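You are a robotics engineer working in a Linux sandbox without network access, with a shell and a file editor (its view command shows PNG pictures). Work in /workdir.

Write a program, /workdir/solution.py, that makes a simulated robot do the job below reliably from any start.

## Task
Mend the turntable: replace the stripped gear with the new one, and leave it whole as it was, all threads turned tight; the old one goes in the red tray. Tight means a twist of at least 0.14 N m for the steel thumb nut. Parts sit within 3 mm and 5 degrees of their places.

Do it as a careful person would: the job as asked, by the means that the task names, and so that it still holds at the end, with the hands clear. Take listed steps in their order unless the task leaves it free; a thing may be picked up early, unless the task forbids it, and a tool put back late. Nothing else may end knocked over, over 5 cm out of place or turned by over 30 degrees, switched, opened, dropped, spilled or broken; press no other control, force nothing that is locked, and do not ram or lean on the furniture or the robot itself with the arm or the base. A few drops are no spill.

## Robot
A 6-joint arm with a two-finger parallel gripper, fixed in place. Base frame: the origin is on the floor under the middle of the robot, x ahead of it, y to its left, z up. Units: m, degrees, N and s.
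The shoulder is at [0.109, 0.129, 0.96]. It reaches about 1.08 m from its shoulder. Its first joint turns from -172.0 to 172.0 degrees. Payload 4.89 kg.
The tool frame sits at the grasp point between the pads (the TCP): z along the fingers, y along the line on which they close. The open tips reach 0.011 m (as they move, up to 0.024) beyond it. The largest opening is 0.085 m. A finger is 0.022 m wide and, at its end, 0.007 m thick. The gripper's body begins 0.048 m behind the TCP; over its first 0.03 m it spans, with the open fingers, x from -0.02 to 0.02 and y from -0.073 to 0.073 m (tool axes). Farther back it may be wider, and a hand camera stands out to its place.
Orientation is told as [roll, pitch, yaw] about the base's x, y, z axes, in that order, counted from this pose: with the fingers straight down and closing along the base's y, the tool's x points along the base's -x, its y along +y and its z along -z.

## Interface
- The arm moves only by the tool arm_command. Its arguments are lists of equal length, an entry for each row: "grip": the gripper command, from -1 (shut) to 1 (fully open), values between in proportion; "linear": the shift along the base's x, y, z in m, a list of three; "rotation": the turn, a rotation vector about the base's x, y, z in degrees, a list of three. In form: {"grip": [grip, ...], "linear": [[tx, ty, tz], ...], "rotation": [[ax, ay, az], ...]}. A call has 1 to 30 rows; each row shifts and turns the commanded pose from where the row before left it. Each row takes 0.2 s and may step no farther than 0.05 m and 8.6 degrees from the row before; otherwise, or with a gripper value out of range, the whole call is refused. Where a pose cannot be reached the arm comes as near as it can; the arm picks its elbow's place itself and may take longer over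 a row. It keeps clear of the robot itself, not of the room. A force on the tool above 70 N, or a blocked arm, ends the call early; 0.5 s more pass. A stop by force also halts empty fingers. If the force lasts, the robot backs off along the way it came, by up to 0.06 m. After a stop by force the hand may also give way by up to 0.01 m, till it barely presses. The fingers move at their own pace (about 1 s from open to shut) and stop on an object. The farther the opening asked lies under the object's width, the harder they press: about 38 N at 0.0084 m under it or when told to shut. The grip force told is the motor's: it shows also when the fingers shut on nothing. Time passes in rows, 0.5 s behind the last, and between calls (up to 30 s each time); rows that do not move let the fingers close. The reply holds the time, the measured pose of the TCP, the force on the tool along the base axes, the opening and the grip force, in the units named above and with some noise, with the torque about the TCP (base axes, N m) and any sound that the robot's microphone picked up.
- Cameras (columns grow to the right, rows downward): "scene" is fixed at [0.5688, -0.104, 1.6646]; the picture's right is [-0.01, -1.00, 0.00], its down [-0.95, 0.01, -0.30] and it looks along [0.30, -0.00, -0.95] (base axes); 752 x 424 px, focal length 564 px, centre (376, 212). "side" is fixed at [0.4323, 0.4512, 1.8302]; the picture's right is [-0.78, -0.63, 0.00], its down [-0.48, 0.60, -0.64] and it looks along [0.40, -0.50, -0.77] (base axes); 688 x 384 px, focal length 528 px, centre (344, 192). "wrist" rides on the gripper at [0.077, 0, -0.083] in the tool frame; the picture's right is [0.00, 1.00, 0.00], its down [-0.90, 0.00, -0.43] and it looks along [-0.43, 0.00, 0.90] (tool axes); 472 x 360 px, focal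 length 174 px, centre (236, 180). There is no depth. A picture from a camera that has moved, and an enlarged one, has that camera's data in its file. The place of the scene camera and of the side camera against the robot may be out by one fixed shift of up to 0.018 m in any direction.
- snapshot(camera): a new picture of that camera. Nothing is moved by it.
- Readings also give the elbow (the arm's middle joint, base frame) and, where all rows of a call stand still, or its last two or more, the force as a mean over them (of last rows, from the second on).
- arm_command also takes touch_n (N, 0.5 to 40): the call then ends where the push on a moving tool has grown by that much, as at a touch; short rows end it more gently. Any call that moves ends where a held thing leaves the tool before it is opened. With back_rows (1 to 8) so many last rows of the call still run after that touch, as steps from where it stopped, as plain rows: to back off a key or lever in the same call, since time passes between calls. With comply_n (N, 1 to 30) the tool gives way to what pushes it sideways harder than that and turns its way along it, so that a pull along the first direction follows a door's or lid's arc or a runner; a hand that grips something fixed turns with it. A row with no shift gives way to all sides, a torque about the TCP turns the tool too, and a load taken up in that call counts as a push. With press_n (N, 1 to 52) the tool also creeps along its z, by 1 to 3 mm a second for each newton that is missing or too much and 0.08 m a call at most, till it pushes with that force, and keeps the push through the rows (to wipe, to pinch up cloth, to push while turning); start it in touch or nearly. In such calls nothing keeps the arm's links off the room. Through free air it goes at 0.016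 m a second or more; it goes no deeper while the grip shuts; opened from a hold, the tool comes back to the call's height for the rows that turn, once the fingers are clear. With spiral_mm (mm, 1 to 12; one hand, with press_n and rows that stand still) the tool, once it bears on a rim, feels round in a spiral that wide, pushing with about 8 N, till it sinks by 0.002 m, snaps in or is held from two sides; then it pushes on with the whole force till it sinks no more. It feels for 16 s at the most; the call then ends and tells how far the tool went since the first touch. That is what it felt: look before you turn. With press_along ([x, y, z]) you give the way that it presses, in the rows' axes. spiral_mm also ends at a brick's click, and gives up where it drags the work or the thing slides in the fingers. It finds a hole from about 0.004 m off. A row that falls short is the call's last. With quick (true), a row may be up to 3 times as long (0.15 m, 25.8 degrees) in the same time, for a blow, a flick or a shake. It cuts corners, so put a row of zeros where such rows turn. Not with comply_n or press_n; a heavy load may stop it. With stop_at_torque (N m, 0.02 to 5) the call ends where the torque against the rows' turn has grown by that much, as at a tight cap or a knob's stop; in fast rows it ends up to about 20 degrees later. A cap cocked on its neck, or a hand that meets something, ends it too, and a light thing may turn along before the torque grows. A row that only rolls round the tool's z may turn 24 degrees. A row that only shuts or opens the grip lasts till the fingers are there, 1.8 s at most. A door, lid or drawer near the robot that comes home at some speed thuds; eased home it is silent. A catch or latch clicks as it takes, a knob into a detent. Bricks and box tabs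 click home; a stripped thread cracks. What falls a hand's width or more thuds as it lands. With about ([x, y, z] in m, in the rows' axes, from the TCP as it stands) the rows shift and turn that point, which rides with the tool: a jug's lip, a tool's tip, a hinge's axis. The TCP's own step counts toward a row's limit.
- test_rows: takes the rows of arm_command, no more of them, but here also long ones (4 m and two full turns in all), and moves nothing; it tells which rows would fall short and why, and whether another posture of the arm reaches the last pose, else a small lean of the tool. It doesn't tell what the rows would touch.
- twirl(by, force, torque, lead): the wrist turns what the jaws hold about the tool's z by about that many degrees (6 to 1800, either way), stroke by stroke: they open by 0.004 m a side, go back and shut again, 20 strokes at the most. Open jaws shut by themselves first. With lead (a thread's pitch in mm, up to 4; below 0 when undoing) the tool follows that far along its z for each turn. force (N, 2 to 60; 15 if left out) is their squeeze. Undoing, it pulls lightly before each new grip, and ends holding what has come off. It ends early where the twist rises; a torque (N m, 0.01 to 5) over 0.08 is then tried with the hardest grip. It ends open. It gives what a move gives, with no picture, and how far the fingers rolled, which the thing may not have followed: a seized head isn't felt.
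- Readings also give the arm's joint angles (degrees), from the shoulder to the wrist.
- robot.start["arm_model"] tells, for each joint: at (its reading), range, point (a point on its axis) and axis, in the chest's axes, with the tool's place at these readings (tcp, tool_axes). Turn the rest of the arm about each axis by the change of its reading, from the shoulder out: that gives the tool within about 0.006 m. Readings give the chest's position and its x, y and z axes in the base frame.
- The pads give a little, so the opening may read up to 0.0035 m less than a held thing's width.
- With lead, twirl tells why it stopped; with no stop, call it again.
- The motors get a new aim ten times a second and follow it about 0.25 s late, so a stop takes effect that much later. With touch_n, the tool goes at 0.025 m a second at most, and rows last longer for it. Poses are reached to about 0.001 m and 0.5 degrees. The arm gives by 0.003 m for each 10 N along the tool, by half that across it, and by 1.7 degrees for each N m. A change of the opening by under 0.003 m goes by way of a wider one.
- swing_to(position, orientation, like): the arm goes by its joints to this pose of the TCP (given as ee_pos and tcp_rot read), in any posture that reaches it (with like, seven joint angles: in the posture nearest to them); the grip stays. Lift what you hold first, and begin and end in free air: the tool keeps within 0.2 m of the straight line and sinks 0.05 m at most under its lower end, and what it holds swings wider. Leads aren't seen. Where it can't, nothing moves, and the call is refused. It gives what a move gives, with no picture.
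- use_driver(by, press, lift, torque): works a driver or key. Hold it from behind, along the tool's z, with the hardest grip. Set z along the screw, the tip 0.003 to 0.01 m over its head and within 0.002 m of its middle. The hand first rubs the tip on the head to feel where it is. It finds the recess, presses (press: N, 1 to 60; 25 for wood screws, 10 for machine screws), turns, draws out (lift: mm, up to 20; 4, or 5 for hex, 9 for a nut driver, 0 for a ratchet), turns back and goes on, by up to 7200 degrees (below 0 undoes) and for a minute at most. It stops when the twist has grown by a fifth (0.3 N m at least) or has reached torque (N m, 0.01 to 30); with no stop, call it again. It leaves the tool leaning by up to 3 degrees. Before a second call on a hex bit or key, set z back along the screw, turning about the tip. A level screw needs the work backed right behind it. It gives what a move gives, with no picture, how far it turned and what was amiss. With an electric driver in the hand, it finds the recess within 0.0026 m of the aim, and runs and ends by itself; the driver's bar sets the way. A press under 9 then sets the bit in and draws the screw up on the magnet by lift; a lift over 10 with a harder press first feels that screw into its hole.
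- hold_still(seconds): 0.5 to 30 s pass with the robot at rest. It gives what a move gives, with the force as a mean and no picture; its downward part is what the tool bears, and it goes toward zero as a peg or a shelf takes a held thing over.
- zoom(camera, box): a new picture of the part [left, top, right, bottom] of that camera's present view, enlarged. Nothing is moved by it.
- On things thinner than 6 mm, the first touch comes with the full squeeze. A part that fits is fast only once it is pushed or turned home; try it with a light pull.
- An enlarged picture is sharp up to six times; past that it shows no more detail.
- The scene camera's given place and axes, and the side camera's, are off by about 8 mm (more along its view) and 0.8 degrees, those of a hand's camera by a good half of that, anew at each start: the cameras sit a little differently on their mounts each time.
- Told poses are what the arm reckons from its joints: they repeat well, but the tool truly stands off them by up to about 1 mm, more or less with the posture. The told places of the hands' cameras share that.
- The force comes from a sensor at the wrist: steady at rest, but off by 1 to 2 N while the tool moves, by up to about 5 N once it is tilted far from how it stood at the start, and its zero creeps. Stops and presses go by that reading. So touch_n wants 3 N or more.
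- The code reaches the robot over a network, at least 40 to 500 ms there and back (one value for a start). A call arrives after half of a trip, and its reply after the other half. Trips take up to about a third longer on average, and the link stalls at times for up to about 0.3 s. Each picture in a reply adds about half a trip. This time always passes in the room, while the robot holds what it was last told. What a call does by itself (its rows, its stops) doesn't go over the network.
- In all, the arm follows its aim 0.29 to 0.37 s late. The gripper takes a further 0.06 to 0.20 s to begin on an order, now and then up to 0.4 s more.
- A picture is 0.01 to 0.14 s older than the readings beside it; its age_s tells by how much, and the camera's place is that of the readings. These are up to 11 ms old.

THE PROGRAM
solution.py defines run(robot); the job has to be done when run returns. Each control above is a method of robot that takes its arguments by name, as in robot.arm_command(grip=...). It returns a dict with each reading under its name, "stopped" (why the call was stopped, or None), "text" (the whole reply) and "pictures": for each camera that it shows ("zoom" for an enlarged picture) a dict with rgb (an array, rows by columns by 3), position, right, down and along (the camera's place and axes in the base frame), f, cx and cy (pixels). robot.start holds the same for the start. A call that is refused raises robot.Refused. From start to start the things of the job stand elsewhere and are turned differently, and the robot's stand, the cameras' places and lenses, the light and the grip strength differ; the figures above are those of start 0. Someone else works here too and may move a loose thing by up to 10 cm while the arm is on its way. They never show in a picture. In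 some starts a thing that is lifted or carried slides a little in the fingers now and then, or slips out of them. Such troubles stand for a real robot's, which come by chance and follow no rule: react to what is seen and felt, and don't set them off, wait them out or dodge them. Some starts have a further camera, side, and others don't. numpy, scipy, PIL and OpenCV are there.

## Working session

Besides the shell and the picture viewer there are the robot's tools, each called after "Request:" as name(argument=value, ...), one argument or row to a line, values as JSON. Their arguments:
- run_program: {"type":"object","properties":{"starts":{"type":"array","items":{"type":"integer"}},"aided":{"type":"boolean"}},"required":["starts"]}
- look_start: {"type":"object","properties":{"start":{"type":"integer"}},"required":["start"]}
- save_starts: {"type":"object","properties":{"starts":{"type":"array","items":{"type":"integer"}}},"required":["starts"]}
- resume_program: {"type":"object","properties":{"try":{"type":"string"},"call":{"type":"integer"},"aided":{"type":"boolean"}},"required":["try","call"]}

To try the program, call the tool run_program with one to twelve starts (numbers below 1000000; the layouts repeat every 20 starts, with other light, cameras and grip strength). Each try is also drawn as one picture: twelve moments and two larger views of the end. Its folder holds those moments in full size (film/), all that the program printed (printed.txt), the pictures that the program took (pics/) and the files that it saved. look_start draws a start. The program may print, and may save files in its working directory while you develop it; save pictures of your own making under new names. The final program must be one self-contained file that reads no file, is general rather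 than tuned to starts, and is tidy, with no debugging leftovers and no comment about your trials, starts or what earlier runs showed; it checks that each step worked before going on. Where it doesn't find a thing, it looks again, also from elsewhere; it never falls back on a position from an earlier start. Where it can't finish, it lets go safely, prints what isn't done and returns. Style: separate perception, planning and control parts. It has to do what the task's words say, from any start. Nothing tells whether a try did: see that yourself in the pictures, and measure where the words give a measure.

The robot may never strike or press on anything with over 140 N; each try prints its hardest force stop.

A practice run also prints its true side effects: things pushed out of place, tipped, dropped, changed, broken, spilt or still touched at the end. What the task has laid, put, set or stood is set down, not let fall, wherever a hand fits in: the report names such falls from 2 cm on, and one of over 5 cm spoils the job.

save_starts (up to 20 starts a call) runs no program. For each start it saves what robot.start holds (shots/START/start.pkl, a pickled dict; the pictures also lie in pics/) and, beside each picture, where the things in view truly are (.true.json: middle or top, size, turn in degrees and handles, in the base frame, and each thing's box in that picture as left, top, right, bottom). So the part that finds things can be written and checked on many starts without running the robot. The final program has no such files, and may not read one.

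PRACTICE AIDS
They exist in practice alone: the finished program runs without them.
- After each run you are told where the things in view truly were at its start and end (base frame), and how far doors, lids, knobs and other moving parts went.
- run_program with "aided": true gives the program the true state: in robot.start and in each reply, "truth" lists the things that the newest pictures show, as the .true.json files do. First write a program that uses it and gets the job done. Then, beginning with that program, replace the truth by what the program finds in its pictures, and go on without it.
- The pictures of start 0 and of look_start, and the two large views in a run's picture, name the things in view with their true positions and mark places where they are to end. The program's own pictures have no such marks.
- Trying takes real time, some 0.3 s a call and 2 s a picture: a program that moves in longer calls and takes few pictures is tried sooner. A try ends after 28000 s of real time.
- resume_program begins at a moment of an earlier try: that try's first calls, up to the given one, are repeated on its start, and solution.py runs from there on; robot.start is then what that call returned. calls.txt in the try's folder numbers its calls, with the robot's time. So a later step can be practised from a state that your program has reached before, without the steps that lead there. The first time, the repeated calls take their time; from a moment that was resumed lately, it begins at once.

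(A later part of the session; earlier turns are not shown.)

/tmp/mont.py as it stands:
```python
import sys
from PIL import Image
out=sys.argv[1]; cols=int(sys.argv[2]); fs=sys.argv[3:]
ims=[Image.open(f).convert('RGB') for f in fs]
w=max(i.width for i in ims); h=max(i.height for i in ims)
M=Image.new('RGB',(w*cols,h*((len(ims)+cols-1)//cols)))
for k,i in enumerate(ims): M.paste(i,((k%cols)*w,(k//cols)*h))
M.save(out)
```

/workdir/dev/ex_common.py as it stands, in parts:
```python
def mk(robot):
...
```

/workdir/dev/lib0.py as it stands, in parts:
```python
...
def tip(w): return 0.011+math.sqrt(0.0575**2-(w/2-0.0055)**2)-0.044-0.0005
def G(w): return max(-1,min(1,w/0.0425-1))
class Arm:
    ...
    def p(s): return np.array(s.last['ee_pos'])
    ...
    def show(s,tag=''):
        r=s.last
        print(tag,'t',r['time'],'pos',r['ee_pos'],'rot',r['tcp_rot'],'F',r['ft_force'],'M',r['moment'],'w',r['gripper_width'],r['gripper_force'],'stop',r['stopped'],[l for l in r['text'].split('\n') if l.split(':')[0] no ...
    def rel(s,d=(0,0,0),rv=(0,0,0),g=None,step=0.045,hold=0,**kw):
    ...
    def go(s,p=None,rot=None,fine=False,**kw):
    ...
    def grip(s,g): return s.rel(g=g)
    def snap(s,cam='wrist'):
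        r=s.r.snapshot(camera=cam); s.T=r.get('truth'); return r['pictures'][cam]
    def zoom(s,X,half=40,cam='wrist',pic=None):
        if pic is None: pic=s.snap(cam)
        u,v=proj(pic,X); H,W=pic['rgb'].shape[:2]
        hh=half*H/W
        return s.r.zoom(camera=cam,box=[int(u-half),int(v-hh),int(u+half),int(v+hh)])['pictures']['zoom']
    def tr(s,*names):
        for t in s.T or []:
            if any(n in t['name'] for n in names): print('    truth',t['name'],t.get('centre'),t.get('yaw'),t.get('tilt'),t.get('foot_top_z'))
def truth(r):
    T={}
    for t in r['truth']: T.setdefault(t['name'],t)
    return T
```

```bash
cd /workdir; cut -c1-200 runs/006_start0/printed.txt | head -20; python3 /tmp/mont.py /tmp/a.png 3 $(ls runs/006_start0/pics/*zoom.png |tail -n +2); tail -30 runs/006_start0/calls.txt | cut -c1-100
python3 - <<'EOF'
import re
s=open('/workdir/dev/lib0.py').read()
s=s.replace("box=[int(u-half),int(v-hh),int(u+half),int(v+hh)]","box=[max(0,int(u-half)),max(0,int(v-hh)),min(W,int(u+half)),min(H,int(v+hh))]")
open('/workdir/dev/lib0.py','w').write(s)
EOF
```

```text
brass gripped t 516.5 pos [0.8402, -0.1064, 0.7943] rot [-0.2, -0.4, -90.0] F [-0.9, 0.2, -0.2] M [-0.09, 0.05, 0.03] w 0.0349 37.5 stop None ['mean force: [-0.41, 0.44, -0.33]']
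pull t 518.5 pos [0.8401, -0.1063, 0.7973] rot [-0.1, -0.4, -90.0] F [-0.1, 0.4, -1.2] M [-0.06, -0.04, 0.01] w 0.0349 38.1 stop None ['mean force: [-0.05, 0.26, -1.32]']
lifted t 520.5 pos [0.8407, -0.1065, 0.8279] rot [-0.1, -0.4, -90.0] F [0.4, 0.2, -1.1] M [-0.06, 0.03, 0.01] w 0.0349 37.7 stop None ['mean force: [0.34, 0.35, -0.99]']
    truth brass step gear [0.841, -0.106, 0.804] -90.0 0 [0.795, 0.814]
put t 528.5 pos [0.9407, -0.0596, 0.7733] rot [-0.4, -0.4, -90.0] F [0.4, 0.7, 0.0] M [-0.14, -0.03, 0.05] w 0.0349 38.2 stop stopped in row 7: the force on the tool changed by as much as was asked; t
    truth brass step gear [0.94, -0.059, 0.75] -90.0 0 [0.74, 0.759]
black gripped t 542.5 pos [0.8394, -0.077, 0.7835] rot [0.5, 0.2, -90.0] F [0.4, 0.5, -0.4] M [-0.09, 0.03, 0.03] w 0.0428 38.1 stop None ['mean force: [0.5, 0.29, -0.27]']
pull t 544.4 pos [0.8394, -0.0769, 0.7872] rot [0.5, 0.2, -90.0] F [0.3, 0.5, -0.9] M [-0.1, 0.0, 0.03] w 0.0428 37.4 stop None ['mean force: [0.19, 0.41, -1.0]']
lifted t 546.6 pos [0.8392, -0.0767, 0.8272] rot [0.0, 0.1, -90.0] F [0.4, 0.4, -0.9] M [-0.08, 0.04, 0.01] w 0.0428 37.5 stop None ['mean force: [0.19, 0.4, -0.64]']
    truth black step gear [0.839, -0.077, 0.81] -90.0 1 [0.795, 0.824]
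    truth black switch cap [0.91, 0.225, 0.748] -90.0 0 [0.74, 0.756]
put t 554.8 pos [0.9398, 0.0095, 0.7717] rot [0.4, 0.1, -90.0] F [0.9, 0.2, 0.5] M [-0.09, 0.04, 0.04] w 0.0428 37.4 stop stopped in row 7: the force on the tool changed by as much as was asked; the c
    truth black step gear [0.94, 0.009, 0.754] -90.0 0 [0.74, 0.768]
    truth black switch cap [0.91, 0.225, 0.748] -90.0 0 [0.74, 0.756]
    truth black switch cap [0.97, 0.225, 0.748] -90.0 0 [0.74, 0.756]
stripped gripped t 566.9 pos [0.8404, -0.043, 0.7732] rot [-0.1, -0.2, -90.0] F [0.1, 0.7, -0.1] M [-0.14, -0.01, 0.04] w 0.0527 37.4 stop None ['mean force: [0.05, 0.61, 0.22]']
pull t 568.9 pos [0.8401, -0.043, 0.7777] rot [-0.1, -0.2, -90.0] F [0.4, 0.2, -1.0] M [-0.04, 0.04, 0.03] w 0.0527 37.1 stop None ['mean force: [0.16, 0.22, -0.83]']
lifted t 571.6 pos [0.84, -0.043, 0.8367] rot [-0.1, -0.2, -90.0] F [0.5, 0.6, -1.0] M [-0.1, 0.05, 0.02] w 0.0527 37.6 stop None ['mean force: [0.44, 0.69, -1.04]']
    truth stripped gear [0.84, -0.042, 0.847] -69.0 0 [0.816, 0.878]
put t 578.7 pos [0.8261, -0.2872, 0.7653] rot [0.0, 0.1, -90.0] F [0.1, 0.1, 0.3] M [-0.03, 0.02, 0.05] w 0.0527 37.3 stop stopped in row 8: the force on the tool changed by as much as was asked; the 
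275 554.8 s arm_command
276 556.1 s arm_command
277 557.1 s arm_command
278 557.2 s snapshot
279 558.4 s arm_command
280 559.8 s arm_command
281 560.7 s arm_command
282 561.6 s arm_command
283 562.6 s arm_command
284 564.0 s arm_command
285 564.9 s arm_command
286 566.9 s arm_command
287 568.9 s arm_command
288 571.6 s arm_command
289 571.7 s snapshot
290 571.9 s zoom
291 574.5 s arm_command
292 575.6 s arm_command
293 576.5 s arm_command
294 578.7 s arm_command
295 580.0 s arm_command
296 581.0 s arm_command
297 581.1 s snapshot
298 582.3 s arm_command
299 585.2 s arm_command
300 585.3 s snapshot
301 585.5 s zoom
302 585.6 s zoom
303 587.2 s arm_command
304 587.3 s snapshot
```

View /tmp/a.png

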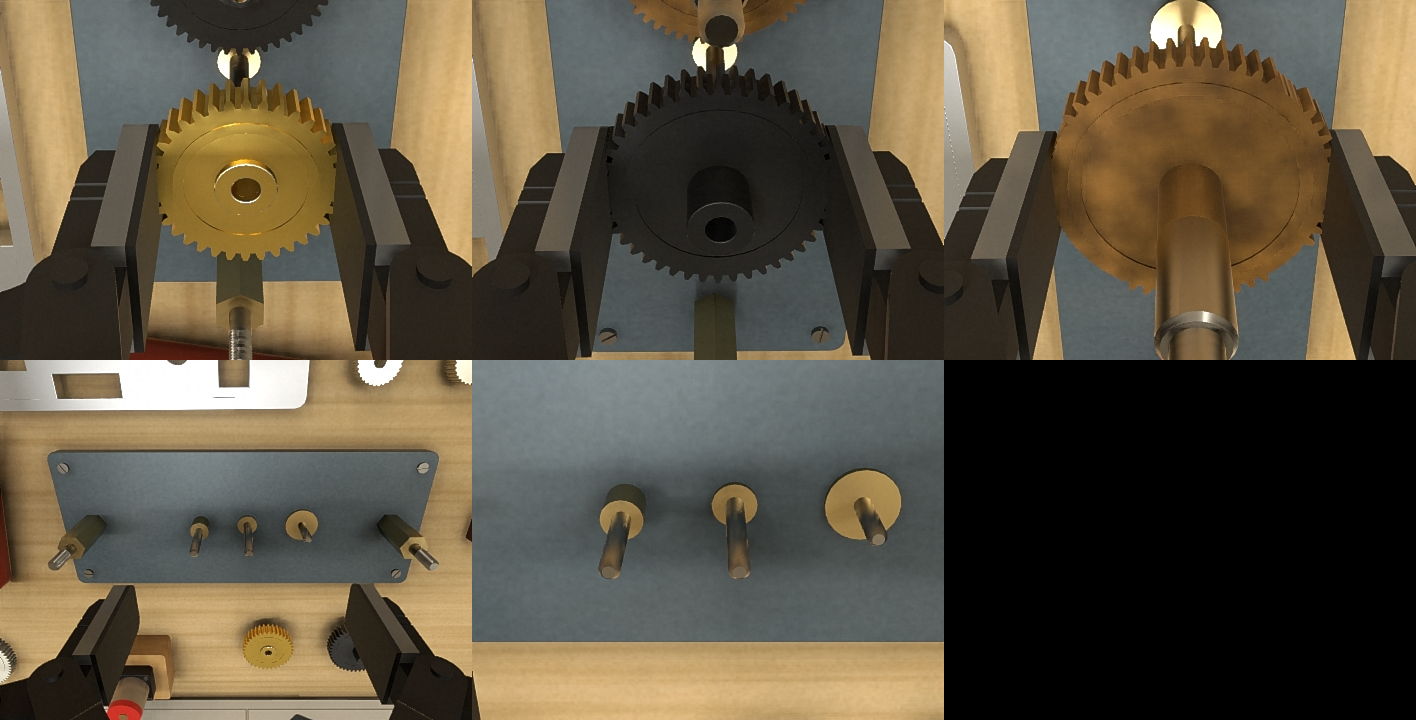

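```bash
cd /workdir; cat dev/lib0.py dev/ex_common.py > solution.py; cat >> solution.py <<'EOF'
def run(robot):
    a,P,take,put,fit=mk(robot)
    a.go(P(0.0,0,0.84),[0,-35,0]); pic=a.snap(); a.zoom(P(0,0,0.77),130,pic=pic); a.zoom(P(0,0.0,0.77),55,pic=pic); a.zoom(P(0,0.093,0.78),40,pic=pic)
    a.go(P(0,0,0.88),-90)
    take('new',(0.122,-0.214),0.053,0.741,0.075)
    fit('new',(0,0.037),0.053,0.753+tip(0.053),0.04)
    take('black',(0.1,0.089),0.043,0.750,0.065); fit('black',(0,0.003),0.043,0.762+tip(0.043),0.04)
    take('brass',(0.1,0.021),0.035,0.750,0.065); fit('brass',(0,-0.026),0.035,0.771+tip(0.035),0.03)
    take('plate',(-0.095,-0.070),0.056,0.741,0.085); fit('plate',(0,-0.0005),0.056,0.783+tip(0.056),0.036)
    take('nut',(-0.09,0.119),0.022,0.7415,0.075)
    a.go(P(0,0.0925,a.p[2]),-90); a.go(P(0,0.0925,0.805+tip(0.022)),-90,fine=True); a.zoom(a.p+[0,0,-0.02],60)
    a.rel([0,0,-0.012],step=0.001,touch_n=4); a.show('touch'); a.zoom(a.p+[0,0,-0.02],60); a.tr('nut')
EOF
```

```text
(no output)
```

Request:
resume_program(
  try="006_start0",
  call=302,
  aided=true,
)

```text
start 0: the program ran to its end; ended at 730 s after 133 calls; force stops 0; side effects: tt nut0 is still touched; picture: runs/007_start0/film.png
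truly, at the start (base frame, m): new gear middle [0.962, -0.294, 0.771], turned 49.0 degrees; black step gear middle [0.84, -0.077, 0.766], turned -90.0 degrees; brass step gear middle [0.84, -0.106, 0.771], turned -90.0 degrees; aluminium bearing plate middle [0.84, -0.081, 0.786], turned -90.0 degrees; turntable motor middle [0.84, -0.13, 0.796], turned -90.0 degrees; blue index disc middle [0.84, -0.043, 0.8], turned -90.0 degrees; turntable deck middle [0.84, -0.043, 0.811], turned -90.0 degrees; steel thumb nut middle [0.84, -0.173, 0.795], turned -90.0 degrees; stripped gear middle [0.84, -0.043, 0.783], turned -90.0 degrees; red tray top [0.819, -0.284, 0.744], turned 171.0 degrees; turntable base middle [0.84, -0.08, 0.77], turned -90.0 degrees
truly, at the end (base frame, m): new gear middle [0.962, -0.294, 0.771], turned 49.0 degrees; black step gear middle [0.79, -0.098, 0.761], turned -61.0 degrees; brass step gear middle [0.85, -0.144, 0.76], turned 120.0 degrees; aluminium bearing plate middle [0.84, -0.08, 0.786], turned -90.0 degrees; turntable motor middle [0.965, -0.16, 0.767], turned -90.0 degrees; blue index disc middle [0.75, 0.11, 0.744], turned -90.0 degrees; turntable deck middle [0.841, 0.14, 0.747], turned -90.0 degrees; steel thumb nut middle [0.84, 0.013, 0.801], turned -89.0 degrees; steel thumb nut middle [0.75, -0.01, 0.745], turned -174.0 degrees; stripped gear middle [0.826, -0.286, 0.775], turned -69.0 degrees; red tray top [0.826, -0.287, 0.744], turned 168.0 degrees; turntable base middle [0.84, -0.079, 0.77], turned -90.0 degrees; wooden motor rest middle [0.965, -0.16, 0.75], turned -90.0 degrees; black switch cap middle [0.91, 0.225, 0.748], turned -90.0 degrees; black switch cap middle [0.97, 0.225, 0.748], turned -90.0 degrees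; turntable leaflet middle [1.107, -0.024, 0.873], turned -90.0 degrees
1499, 0.7605] rot [0.0, -0.1, -90.1] F [0.8, 0.7, -0.2] M [-0.1, 0.06, 0.04] w 0.0561 38.0 stop None ['mean force: [0.44, 0.55, -0.15]']
pull t 688.4 pos [0.7446, -0.1502, 0.7642] rot [0.0, -0.1, -90.1] F [0.0, 0.8, -2.5] M [-0.15, -0.02, 0.03] w 0.0561 37.4 stop None ['mean force: [0.03, 0.69, -2.42]']
lifted t 691.7 pos [0.7451, -0.1501, 0.8497] rot [0.0, -0.1, -90.1] F [0.6, 0.0, -2.8] M [-0.05, 0.06, 0.03] w 0.0561 38.2 stop None ['mean force: [0.31, 0.36, -2.51]']
    truth aluminium bearing plate [0.745, -0.151, 0.833] -90.0 0 [0.829, 0.837]
fit t 700.8 pos [0.8401, -0.0798, 0.8204] rot [-0.1, -0.1, -90.2] F [0.8, 4.0, -2.7] M [-0.12, 0.05, 0.01] w 0.0561 37.7 stop stopped in row 12: the force on the tool changed by as much as was asked; the commanded pose now lies on the row's line, as far along as the tool got ["stopped in row 12: the force on the tool changed by as much as was asked; the commanded pose now lies on the row's line, as far along as the tool got"]
   left 0.017984973778708113
press t 702.6 pos [0.8397, -0.0797, 0.8025] rot [0.0, -0.1, -90.3] F [-0.1, 4.2, 1.3] M [0.0, 0.02, 0.02] w 0.0561 37.8 stop None ['mean force: [0.52, 4.13, -0.59]']
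   left 8.49737787080862e-05
    truth aluminium bearing plate [0.84, -0.08, 0.786] -90.0 0 [0.782, 0.79]
nut gripped t 716.7 pos [0.75, 0.0392, 0.7654] rot [-0.3, -0.1, -90.3] F [0.0, 0.5, -0.2] M [-0.11, -0.03, 0.04] w 0.0221 37.7 stop None ['mean force: [-0.1, 0.59, -0.18]']
pull t 718.6 pos [0.7499, 0.0391, 0.7693] rot [-0.3, -0.1, -90.3] F [0.0, 0.7, -0.6] M [-0.11, -0.02, 0.02] w 0.0221 37.9 stop None ['mean force: [-0.1, 0.82, -0.87]']
lifted t 721.8 pos [0.75, 0.0392, 0.8446] rot [-0.3, -0.1, -90.3] F [0.4, 1.0, -0.9] M [-0.17, 0.02, 0.01] w 0.0221 37.4 stop None ['mean force: [0.15, 0.72, -1.01]']
    truth steel thumb nut [0.75, 0.039, 0.825] -90.0 1 [0.819, 0.831]
    truth steel thumb nut [0.75, -0.01, 0.745] -174.0 0 [0.74, 0.751]
touch t 729.8 pos [0.8399, 0.0127, 0.8215] rot [-0.2, -0.1, -89.9] F [0.7, 0.8, 0.6] M [-0.09, 0.1, 0.05] w 0.0221 38.1 stop stopped in row 9: the force on the tool changed by as much as was asked; the commanded pose now lies on the row's line, as far along as the tool got ["stopped in row 9: the force on the tool changed by as much as was asked; the commanded pose now lies on the row's line, as far along as the tool got"]
    truth steel thumb nut [0.84, 0.013, 0.801] -89.0 0 [0.796, 0.807]
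    truth steel thumb nut [0.75, -0.01, 0.745] -174.0 0 [0.74, 0.751]
```

```bash
cd /workdir; cut -c1-200 runs/007_start0/printed.txt ; python3 /tmp/mont.py /tmp/a.png 4 $(ls runs/007_start0/pics/*zoom.png |tail -n +2); tail -3 runs/007_start0/calls.txt
```

```text
new gripped t 604.3 pos [0.9445, -0.2735, 0.8181] rot [1.1, -0.4, -90.3] F [0.5, 0.6, -0.3] M [-0.14, 0.02, 0.04] w 0.0 30.4 stop None ['mean force: [0.42, 0.48, -0.04]']
pull t 606.3 pos [0.9445, -0.2737, 0.8221] rot [1.2, -0.4, -90.3] F [0.1, 0.2, -0.6] M [-0.06, -0.02, 0.03] w 0.0 30.7 stop None ['mean force: [0.1, 0.08, -0.56]']
lifted t 607.9 pos [0.9421, -0.2735, 0.844] rot [1.4, -0.5, -90.3] F [0.4, 0.7, -0.8] M [-0.13, 0.05, 0.02] w 0.0 30.8 stop None ['out of reach, approached as far as the arm can: row 4 (row 4: joint 3
    truth new gear [0.962, -0.294, 0.771] 49.0 0 [0.74, 0.802]
fit t 614.8 pos [0.8402, -0.0431, 0.7964] rot [-0.2, 0.0, -89.8] F [0.8, 1.1, 0.4] M [-0.17, 0.04, 0.05] w 0.0 30.3 stop stopped in row 11: the force on the tool changed by as much as was asked; the c
   left 0.023371969959655736
press t 616.6 pos [0.8402, -0.0431, 0.7964] rot [-0.2, 0.0, -89.8] F [-2.5, 1.5, 9.6] M [-0.14, 0.09, 0.03] w 0.0 28.4 stop None ['mean force: [-2.35, 1.49, 9.16]']
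   left 0.023371969959655736
    truth new gear [0.962, -0.294, 0.771] 49.0 0 [0.74, 0.802]
black gripped t 631.5 pos [0.9402, 0.009, 0.7721] rot [0.0, 0.1, -90.1] F [0.5, 0.5, -0.1] M [-0.09, 0.08, 0.05] w 0.0428 36.9 stop None ['mean force: [0.42, 0.48, -0.24]']
pull t 633.5 pos [0.9405, 0.0092, 0.776] rot [0.0, 0.1, -90.1] F [0.0, 0.5, -0.2] M [-0.1, 0.0, 0.04] w 0.0428 36.3 stop None ['mean force: [0.0, 0.66, -0.2]']
lifted t 636.5 pos [0.9401, 0.0091, 0.8404] rot [0.0, 0.1, -90.1] F [0.4, 0.8, -0.8] M [-0.13, 0.02, 0.02] w 0.0428 36.3 stop None ['mean force: [0.34, 0.74, -0.64]']
    truth black step gear [0.94, 0.009, 0.822] -90.0 0 [0.808, 0.837]
    truth black switch cap [0.97, 0.225, 0.748] -90.0 0 [0.74, 0.756]
    truth black switch cap [0.91, 0.225, 0.748] -90.0 0 [0.74, 0.756]
fit t 644.2 pos [0.8397, -0.0778, 0.8199] rot [-0.2, 0.1, -90.1] F [0.3, 0.5, 0.1] M [-0.1, 0.02, 0.03] w 0.0428 36.5 stop stopped in row 5: the force on the tool changed by as much as was asked; the 
   left 0.03617093156679174
press t 646.0 pos [0.8399, -0.0779, 0.8198] rot [-0.1, 0.1, -90.1] F [-1.9, 1.2, 9.2] M [-0.11, 0.09, 0.05] w 0.0428 37.0 stop None ['mean force: [-2.03, 1.13, 8.88]']
   left 0.03607093156679175
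    truth black step gear [0.79, -0.098, 0.761] -62.0 113 [0.728, 0.794]
    truth black switch cap [0.91, 0.225, 0.748] -90.0 0 [0.74, 0.756]
brass gripped t 659.6 pos [0.9398, -0.0586, 0.7731] rot [-0.1, 0.1, -90.1] F [0.2, 0.3, -0.1] M [-0.12, 0.04, 0.04] w 0.0349 38.1 stop None ['mean force: [-0.03, 0.5, 0.0]']
pull t 661.6 pos [0.9398, -0.0587, 0.7765] rot [-0.1, 0.1, -90.1] F [0.4, 0.6, -1.4] M [-0.12, 0.01, 0.03] w 0.0349 38.2 stop None ['mean force: [0.15, 0.6, -0.98]']
lifted t 664.5 pos [0.9399, -0.0583, 0.8416] rot [-0.1, 0.1, -90.1] F [-0.2, 0.6, -0.9] M [-0.11, -0.06, 0.03] w 0.0349 37.4 stop None ['mean force: [-0.07, 0.58, -1.06]']
    truth brass step gear [0.94, -0.059, 0.818] -90.0 0 [0.808, 0.828]
fit t 672.1 pos [0.8407, -0.1057, 0.821] rot [-0.4, -0.3, -90.1] F [0.4, 0.7, -0.2] M [-0.14, 0.0, 0.02] w 0.0349 37.3 stop stopped in row 5: the force on the tool changed by as much as was asked; the
   left 0.027266113419042393
press t 673.9 pos [0.8407, -0.1059, 0.821] rot [-0.3, 0.2, -90.1] F [-2.2, 0.5, 9.5] M [-0.1, 0.1, 0.04] w 0.0349 38.4 stop None ['mean force: [-2.01, 0.8, 8.66]']
   left 0.027266113419042393
    truth brass step gear [0.85, -0.144, 0.76] 120.0 180 [0.75, 0.769]
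plate gripped t 686.4 pos [0.7448, -0.1499, 0.7605] rot [0.0, -0.1, -90.1] F [0.8, 0.7, -0.2] M [-0.1, 0.06, 0.04] w 0.0561 38.0 stop None ['mean force: [0.44, 0.55, -0.15]']
pull t 688.4 pos [0.7446, -0.1502, 0.7642] rot [0.0, -0.1, -90.1] F [0.0, 0.8, -2.5] M [-0.15, -0.02, 0.03] w 0.0561 37.4 stop None ['mean force: [0.03, 0.69, -2.42]']
lifted t 691.7 pos [0.7451, -0.1501, 0.8497] rot [0.0, -0.1, -90.1] F [0.6, 0.0, -2.8] M [-0.05, 0.06, 0.03] w 0.0561 38.2 stop None ['mean force: [0.31, 0.36, -2.51]']
    truth aluminium bearing plate [0.745, -0.151, 0.833] -90.0 0 [0.829, 0.837]
fit t 700.8 pos [0.8401, -0.0798, 0.8204] rot [-0.1, -0.1, -90.2] F [0.8, 4.0, -2.7] M [-0.12, 0.05, 0.01] w 0.0561 37.7 stop stopped in row 12: the force on the tool changed by as much as was asked; 
   left 0.017984973778708113
press t 702.6 pos [0.8397, -0.0797, 0.8025] rot [0.0, -0.1, -90.3] F [-0.1, 4.2, 1.3] M [0.0, 0.02, 0.02] w 0.0561 37.8 stop None ['mean force: [0.52, 4.13, -0.59]']
   left 8.49737787080862e-05
    truth aluminium bearing plate [0.84, -0.08, 0.786] -90.0 0 [0.782, 0.79]
nut gripped t 716.7 pos [0.75, 0.0392, 0.7654] rot [-0.3, -0.1, -90.3] F [0.0, 0.5, -0.2] M [-0.11, -0.03, 0.04] w 0.0221 37.7 stop None ['mean force: [-0.1, 0.59, -0.18]']
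pull t 718.6 pos [0.7499, 0.0391, 0.7693] rot [-0.3, -0.1, -90.3] F [0.0, 0.7, -0.6] M [-0.11, -0.02, 0.02] w 0.0221 37.9 stop None ['mean force: [-0.1, 0.82, -0.87]']
lifted t 721.8 pos [0.75, 0.0392, 0.8446] rot [-0.3, -0.1, -90.3] F [0.4, 1.0, -0.9] M [-0.17, 0.02, 0.01] w 0.0221 37.4 stop None ['mean force: [0.15, 0.72, -1.01]']
    truth steel thumb nut [0.75, 0.039, 0.825] -90.0 1 [0.819, 0.831]
    truth steel thumb nut [0.75, -0.01, 0.745] -174.0 0 [0.74, 0.751]
touch t 729.8 pos [0.8399, 0.0127, 0.8215] rot [-0.2, -0.1, -89.9] F [0.7, 0.8, 0.6] M [-0.09, 0.1, 0.05] w 0.0221 38.1 stop stopped in row 9: the force on the tool changed by as much as was asked; th
    truth steel thumb nut [0.84, 0.013, 0.801] -89.0 0 [0.796, 0.807]
    truth steel thumb nut [0.75, -0.01, 0.745] -174.0 0 [0.74, 0.751]
433 729.8 s arm_command
434 729.9 s snapshot
435 730.0 s zoom
```

View /tmp/a.png

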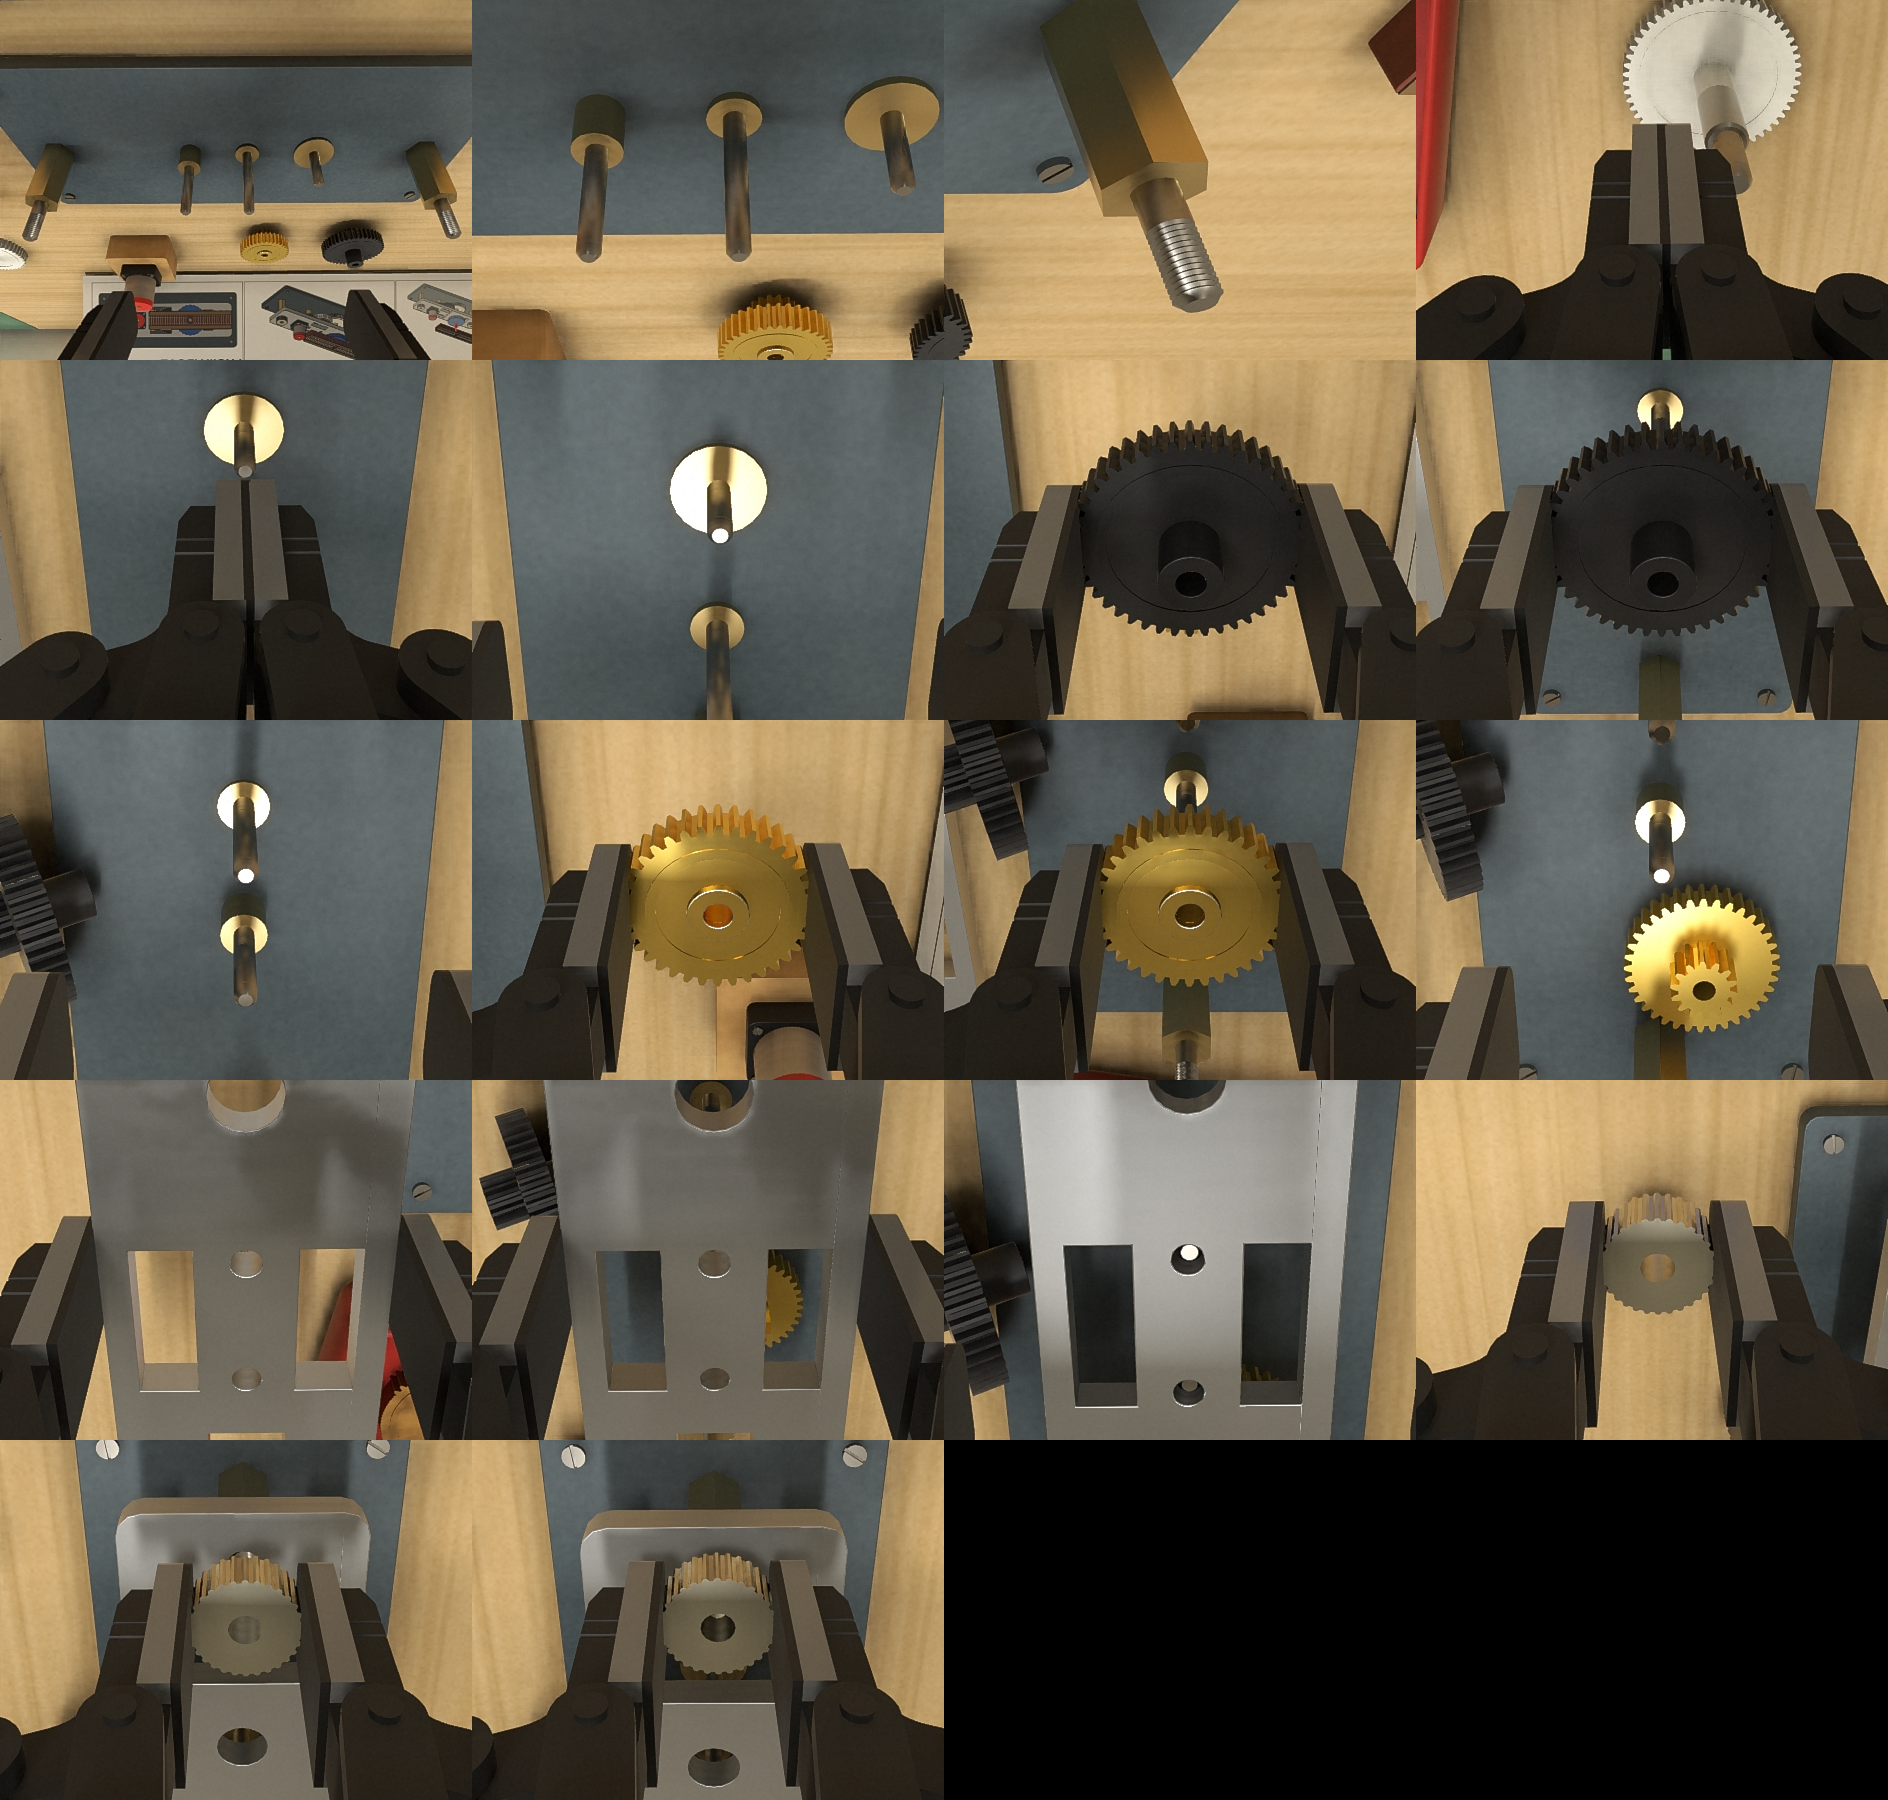

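```bash
cd /workdir; cat >> dev/ex_common.py <<'EOF'
def lean(az,tilt):
    return (Rot.from_euler('z',az,degrees=True)*Rot.from_euler('y',-tilt,degrees=True)).as_euler('xyz',degrees=True)
def fit2(a,P,name,xy,w,z,drop,yaw=-90,release=True):
    robot=a.r
    a.go(P(*xy,a.p[2]),yaw,step=0.03); a.go(P(*xy,z+drop),yaw,fine=True); a.show('above')
    for k in range(4):
        a.rel([0,0,z-a.p[2]-0.003],step=0.002,touch_n=5); a.show('fit'); print('   left',a.p[2]-z)
        if a.p[2]-z<0.0012: break
        a.last=robot.arm_command(grip=[a.g]*3,linear=[[0,0,0]]*3,rotation=[[0,0,0]]*3,press_n=8,spiral_mm=3); a.show('spiral'); print('   left',a.p[2]-z)
    a.zoom(a.p+[0,0,-0.02],60); a.tr(name)
    if a.p[2]-z>0.0012: raise SystemExit
    if release: a.grip(G(w+0.010)); a.rel([0,0,0.04]); a.zoom(a.p+[0,0,-0.06],45); a.tr(name)
EOF
cat dev/lib0.py dev/ex_common.py > solution.py; cat >> solution.py <<'EOF'
def run(robot):
    a,P,take,put,fit=mk(robot)
    a.go(P(0,0,0.88),0)
    r=lean(-18,18); ax=Rot.from_euler('xyz',r,degrees=True).apply([0,0,-1])
    g=np.array([0.962,-0.294,0.782])-ax*0.012
    a.go(g+[0,0,0.06],r,g=G(0.04),fine=True); a.show('above'); a.zoom([0.962,-0.294,0.76],60)
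    a.go(g,r,fine=True); a.grip(-1); a.show('gripped'); a.zoom([0.962,-0.294,0.76],70)
    a.rel([0,0,0.075],step=0.01,hold=2); a.show('lift'); a.snap(); a.tr('new')
    d=np.array([0.765-0.962,0.2+0.294,0]); a.rel([0,0.3,0]); a.rel(d-[0,0.3,0]); a.rel([0,0,-0.07]); a.rel([0,0,-0.01],step=0.001,touch_n=4); a.show('put'); a.grip(G(0.04)); a.rel([0,0,0.06]); a.snap(); a.tr('new')
    c=truth({'truth':a.T})['new gear']['centre']
    take('new',(c[0]-0.84,c[1]+0.08),0.053,0.741,0.075)
    fit2(a,P,'new',(0,0.037),0.053,0.753+tip(0.053),0.03)
    take('black',(0.1,0.089),0.043,0.750,0.065); fit2(a,P,'black',(0,0.003),0.043,0.762+tip(0.043),0.04)
    take('brass',(0.1,0.021),0.035,0.750,0.065); fit2(a,P,'brass',(0,-0.026),0.035,0.771+tip(0.035),0.031)
    take('plate',(-0.095,-0.070),0.056,0.741,0.085); fit2(a,P,'plate',(0,-0.0005),0.056,0.783+tip(0.056),0.036)
    take('nut',(-0.09,0.119),0.022,0.7415,0.075)
    a.go(P(0,0.0925,a.p[2]),-90); a.go(P(0,0.0925,0.805+tip(0.022)),-90,fine=True); a.zoom(a.p+[0,0,-0.02],60)
    a.rel([0,0,-0.012],step=0.001,touch_n=4); a.show('touch'); a.zoom(a.p+[0,0,-0.02],60); a.tr('nut')
EOF
```

```text
(no output)
```

Request:
resume_program(
  try="006_start0",
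  call=302,
  aided=true,
)

```text
start 0: the program ran to its end; ended at 782 s after 157 calls; force stops 0; side effects: tt nut0 is still touched; picture: runs/008_start0/film.png
truly, at the start (base frame, m): new gear middle [0.962, -0.294, 0.771], turned 49.0 degrees; black step gear middle [0.84, -0.077, 0.766], turned -90.0 degrees; brass step gear middle [0.84, -0.106, 0.771], turned -90.0 degrees; aluminium bearing plate middle [0.84, -0.081, 0.786], turned -90.0 degrees; turntable motor middle [0.84, -0.13, 0.796], turned -90.0 degrees; blue index disc middle [0.84, -0.043, 0.8], turned -90.0 degrees; turntable deck middle [0.84, -0.043, 0.811], turned -90.0 degrees; steel thumb nut middle [0.84, -0.173, 0.795], turned -90.0 degrees; stripped gear middle [0.84, -0.043, 0.783], turned -90.0 degrees; red tray top [0.819, -0.284, 0.744], turned 171.0 degrees; turntable base middle [0.84, -0.08, 0.77], turned -90.0 degrees
truly, at the end (base frame, m): new gear middle [0.84, -0.042, 0.783], turned 49.0 degrees; black step gear middle [0.84, -0.076, 0.766], turned -90.0 degrees; brass step gear middle [0.84, -0.105, 0.771], turned -91.0 degrees; aluminium bearing plate middle [0.84, -0.08, 0.786], turned -90.0 degrees; turntable motor middle [0.965, -0.16, 0.767], turned -90.0 degrees; blue index disc middle [0.75, 0.11, 0.744], turned -90.0 degrees; turntable deck middle [0.841, 0.14, 0.747], turned -90.0 degrees; steel thumb nut middle [0.84, 0.013, 0.801], turned -89.0 degrees; steel thumb nut middle [0.75, -0.01, 0.745], turned -174.0 degrees; stripped gear middle [0.826, -0.286, 0.775], turned -69.0 degrees; red tray top [0.826, -0.287, 0.744], turned 168.0 degrees; turntable base middle [0.84, -0.079, 0.77], turned -90.0 degrees; wooden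 motor rest middle [0.965, -0.16, 0.75], turned -90.0 degrees; black switch cap middle [0.91, 0.225, 0.748], turned -90.0 degrees; black switch cap middle [0.97, 0.225, 0.748], turned -90.0 degrees; turntable leaflet middle [1.107, -0.024, 0.873], turned -90.0 degrees
ol got ["stopped in row 12: the force on the tool changed by as much as was asked; the commanded pose now lies on the row's line, as far along as the tool got"]
   left 0.019184973778708092
spiral t 753.6 pos [0.8399, -0.0784, 0.8027] rot [0.0, -1.6, -90.8] F [0.8, 1.1, 0.6] M [-0.08, -0.01, 0.07] w 0.0561 37.1 stop stopped in row 3: it sank and bears again, or is held from two sides; the commanded pose is now the measured one ['mean force: [0.35, 1.21, 3.49]', 'the tool went since the first touch: [0.0003, 0.0024, -0.019]', 'stopped in row 3: it sank and bears again, or is held from two sides; the commanded pose is now the measured one']
   left 0.0002849737787080642
fit t 755.0 pos [0.8399, -0.0784, 0.8027] rot [0.0, -1.6, -90.8] F [0.8, 0.6, 0.5] M [-0.12, 0.03, 0.05] w 0.0561 37.3 stop stopped in row 2: the force on the tool changed by as much as was asked; the commanded pose now lies on the row's line, as far along as the tool got ["stopped in row 2: the force on the tool changed by as much as was asked; the commanded pose now lies on the row's line, as far along as the tool got"]
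   left 0.0002849737787080642
    truth aluminium bearing plate [0.84, -0.08, 0.786] -90.0 0 [0.782, 0.79]
    truth aluminium bearing plate [0.84, -0.08, 0.786] -90.0 0 [0.782, 0.79]
nut gripped t 768.8 pos [0.7502, 0.0393, 0.7652] rot [-0.3, 0.2, -90.1] F [1.0, 0.7, 0.1] M [-0.12, 0.1, 0.05] w 0.0221 37.2 stop None ['mean force: [0.61, 0.64, 0.05]']
pull t 770.8 pos [0.7501, 0.0394, 0.7693] rot [-0.3, 0.2, -90.1] F [0.4, 0.5, -0.6] M [-0.09, 0.05, 0.01] w 0.0221 37.7 stop None ['mean force: [0.4, 0.71, -0.83]']
lifted t 773.9 pos [0.7497, 0.0389, 0.8444] rot [-0.3, 0.2, -90.1] F [0.1, 0.7, -0.5] M [-0.12, -0.02, 0.05] w 0.0221 38.4 stop None ['mean force: [0.08, 0.66, -0.52]']
    truth steel thumb nut [0.75, 0.039, 0.825] -90.0 1 [0.819, 0.831]
    truth steel thumb nut [0.75, -0.01, 0.745] -174.0 0 [0.74, 0.751]
touch t 782.1 pos [0.8398, 0.0126, 0.8214] rot [-0.1, 0.2, -89.7] F [0.1, 0.6, 0.5] M [-0.13, 0.13, 0.05] w 0.0221 38.3 stop stopped in row 10: the force on the tool changed by as much as was asked; the commanded pose now lies on the row's line, as far along as the tool got ["stopped in row 10: the force on the tool changed by as much as was asked; the commanded pose now lies on the row's line, as far along as the tool got"]
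    truth steel thumb nut [0.84, 0.013, 0.801] -89.0 0 [0.796, 0.807]
    truth steel thumb nut [0.75, -0.01, 0.745] -174.0 0 [0.74, 0.751]
```

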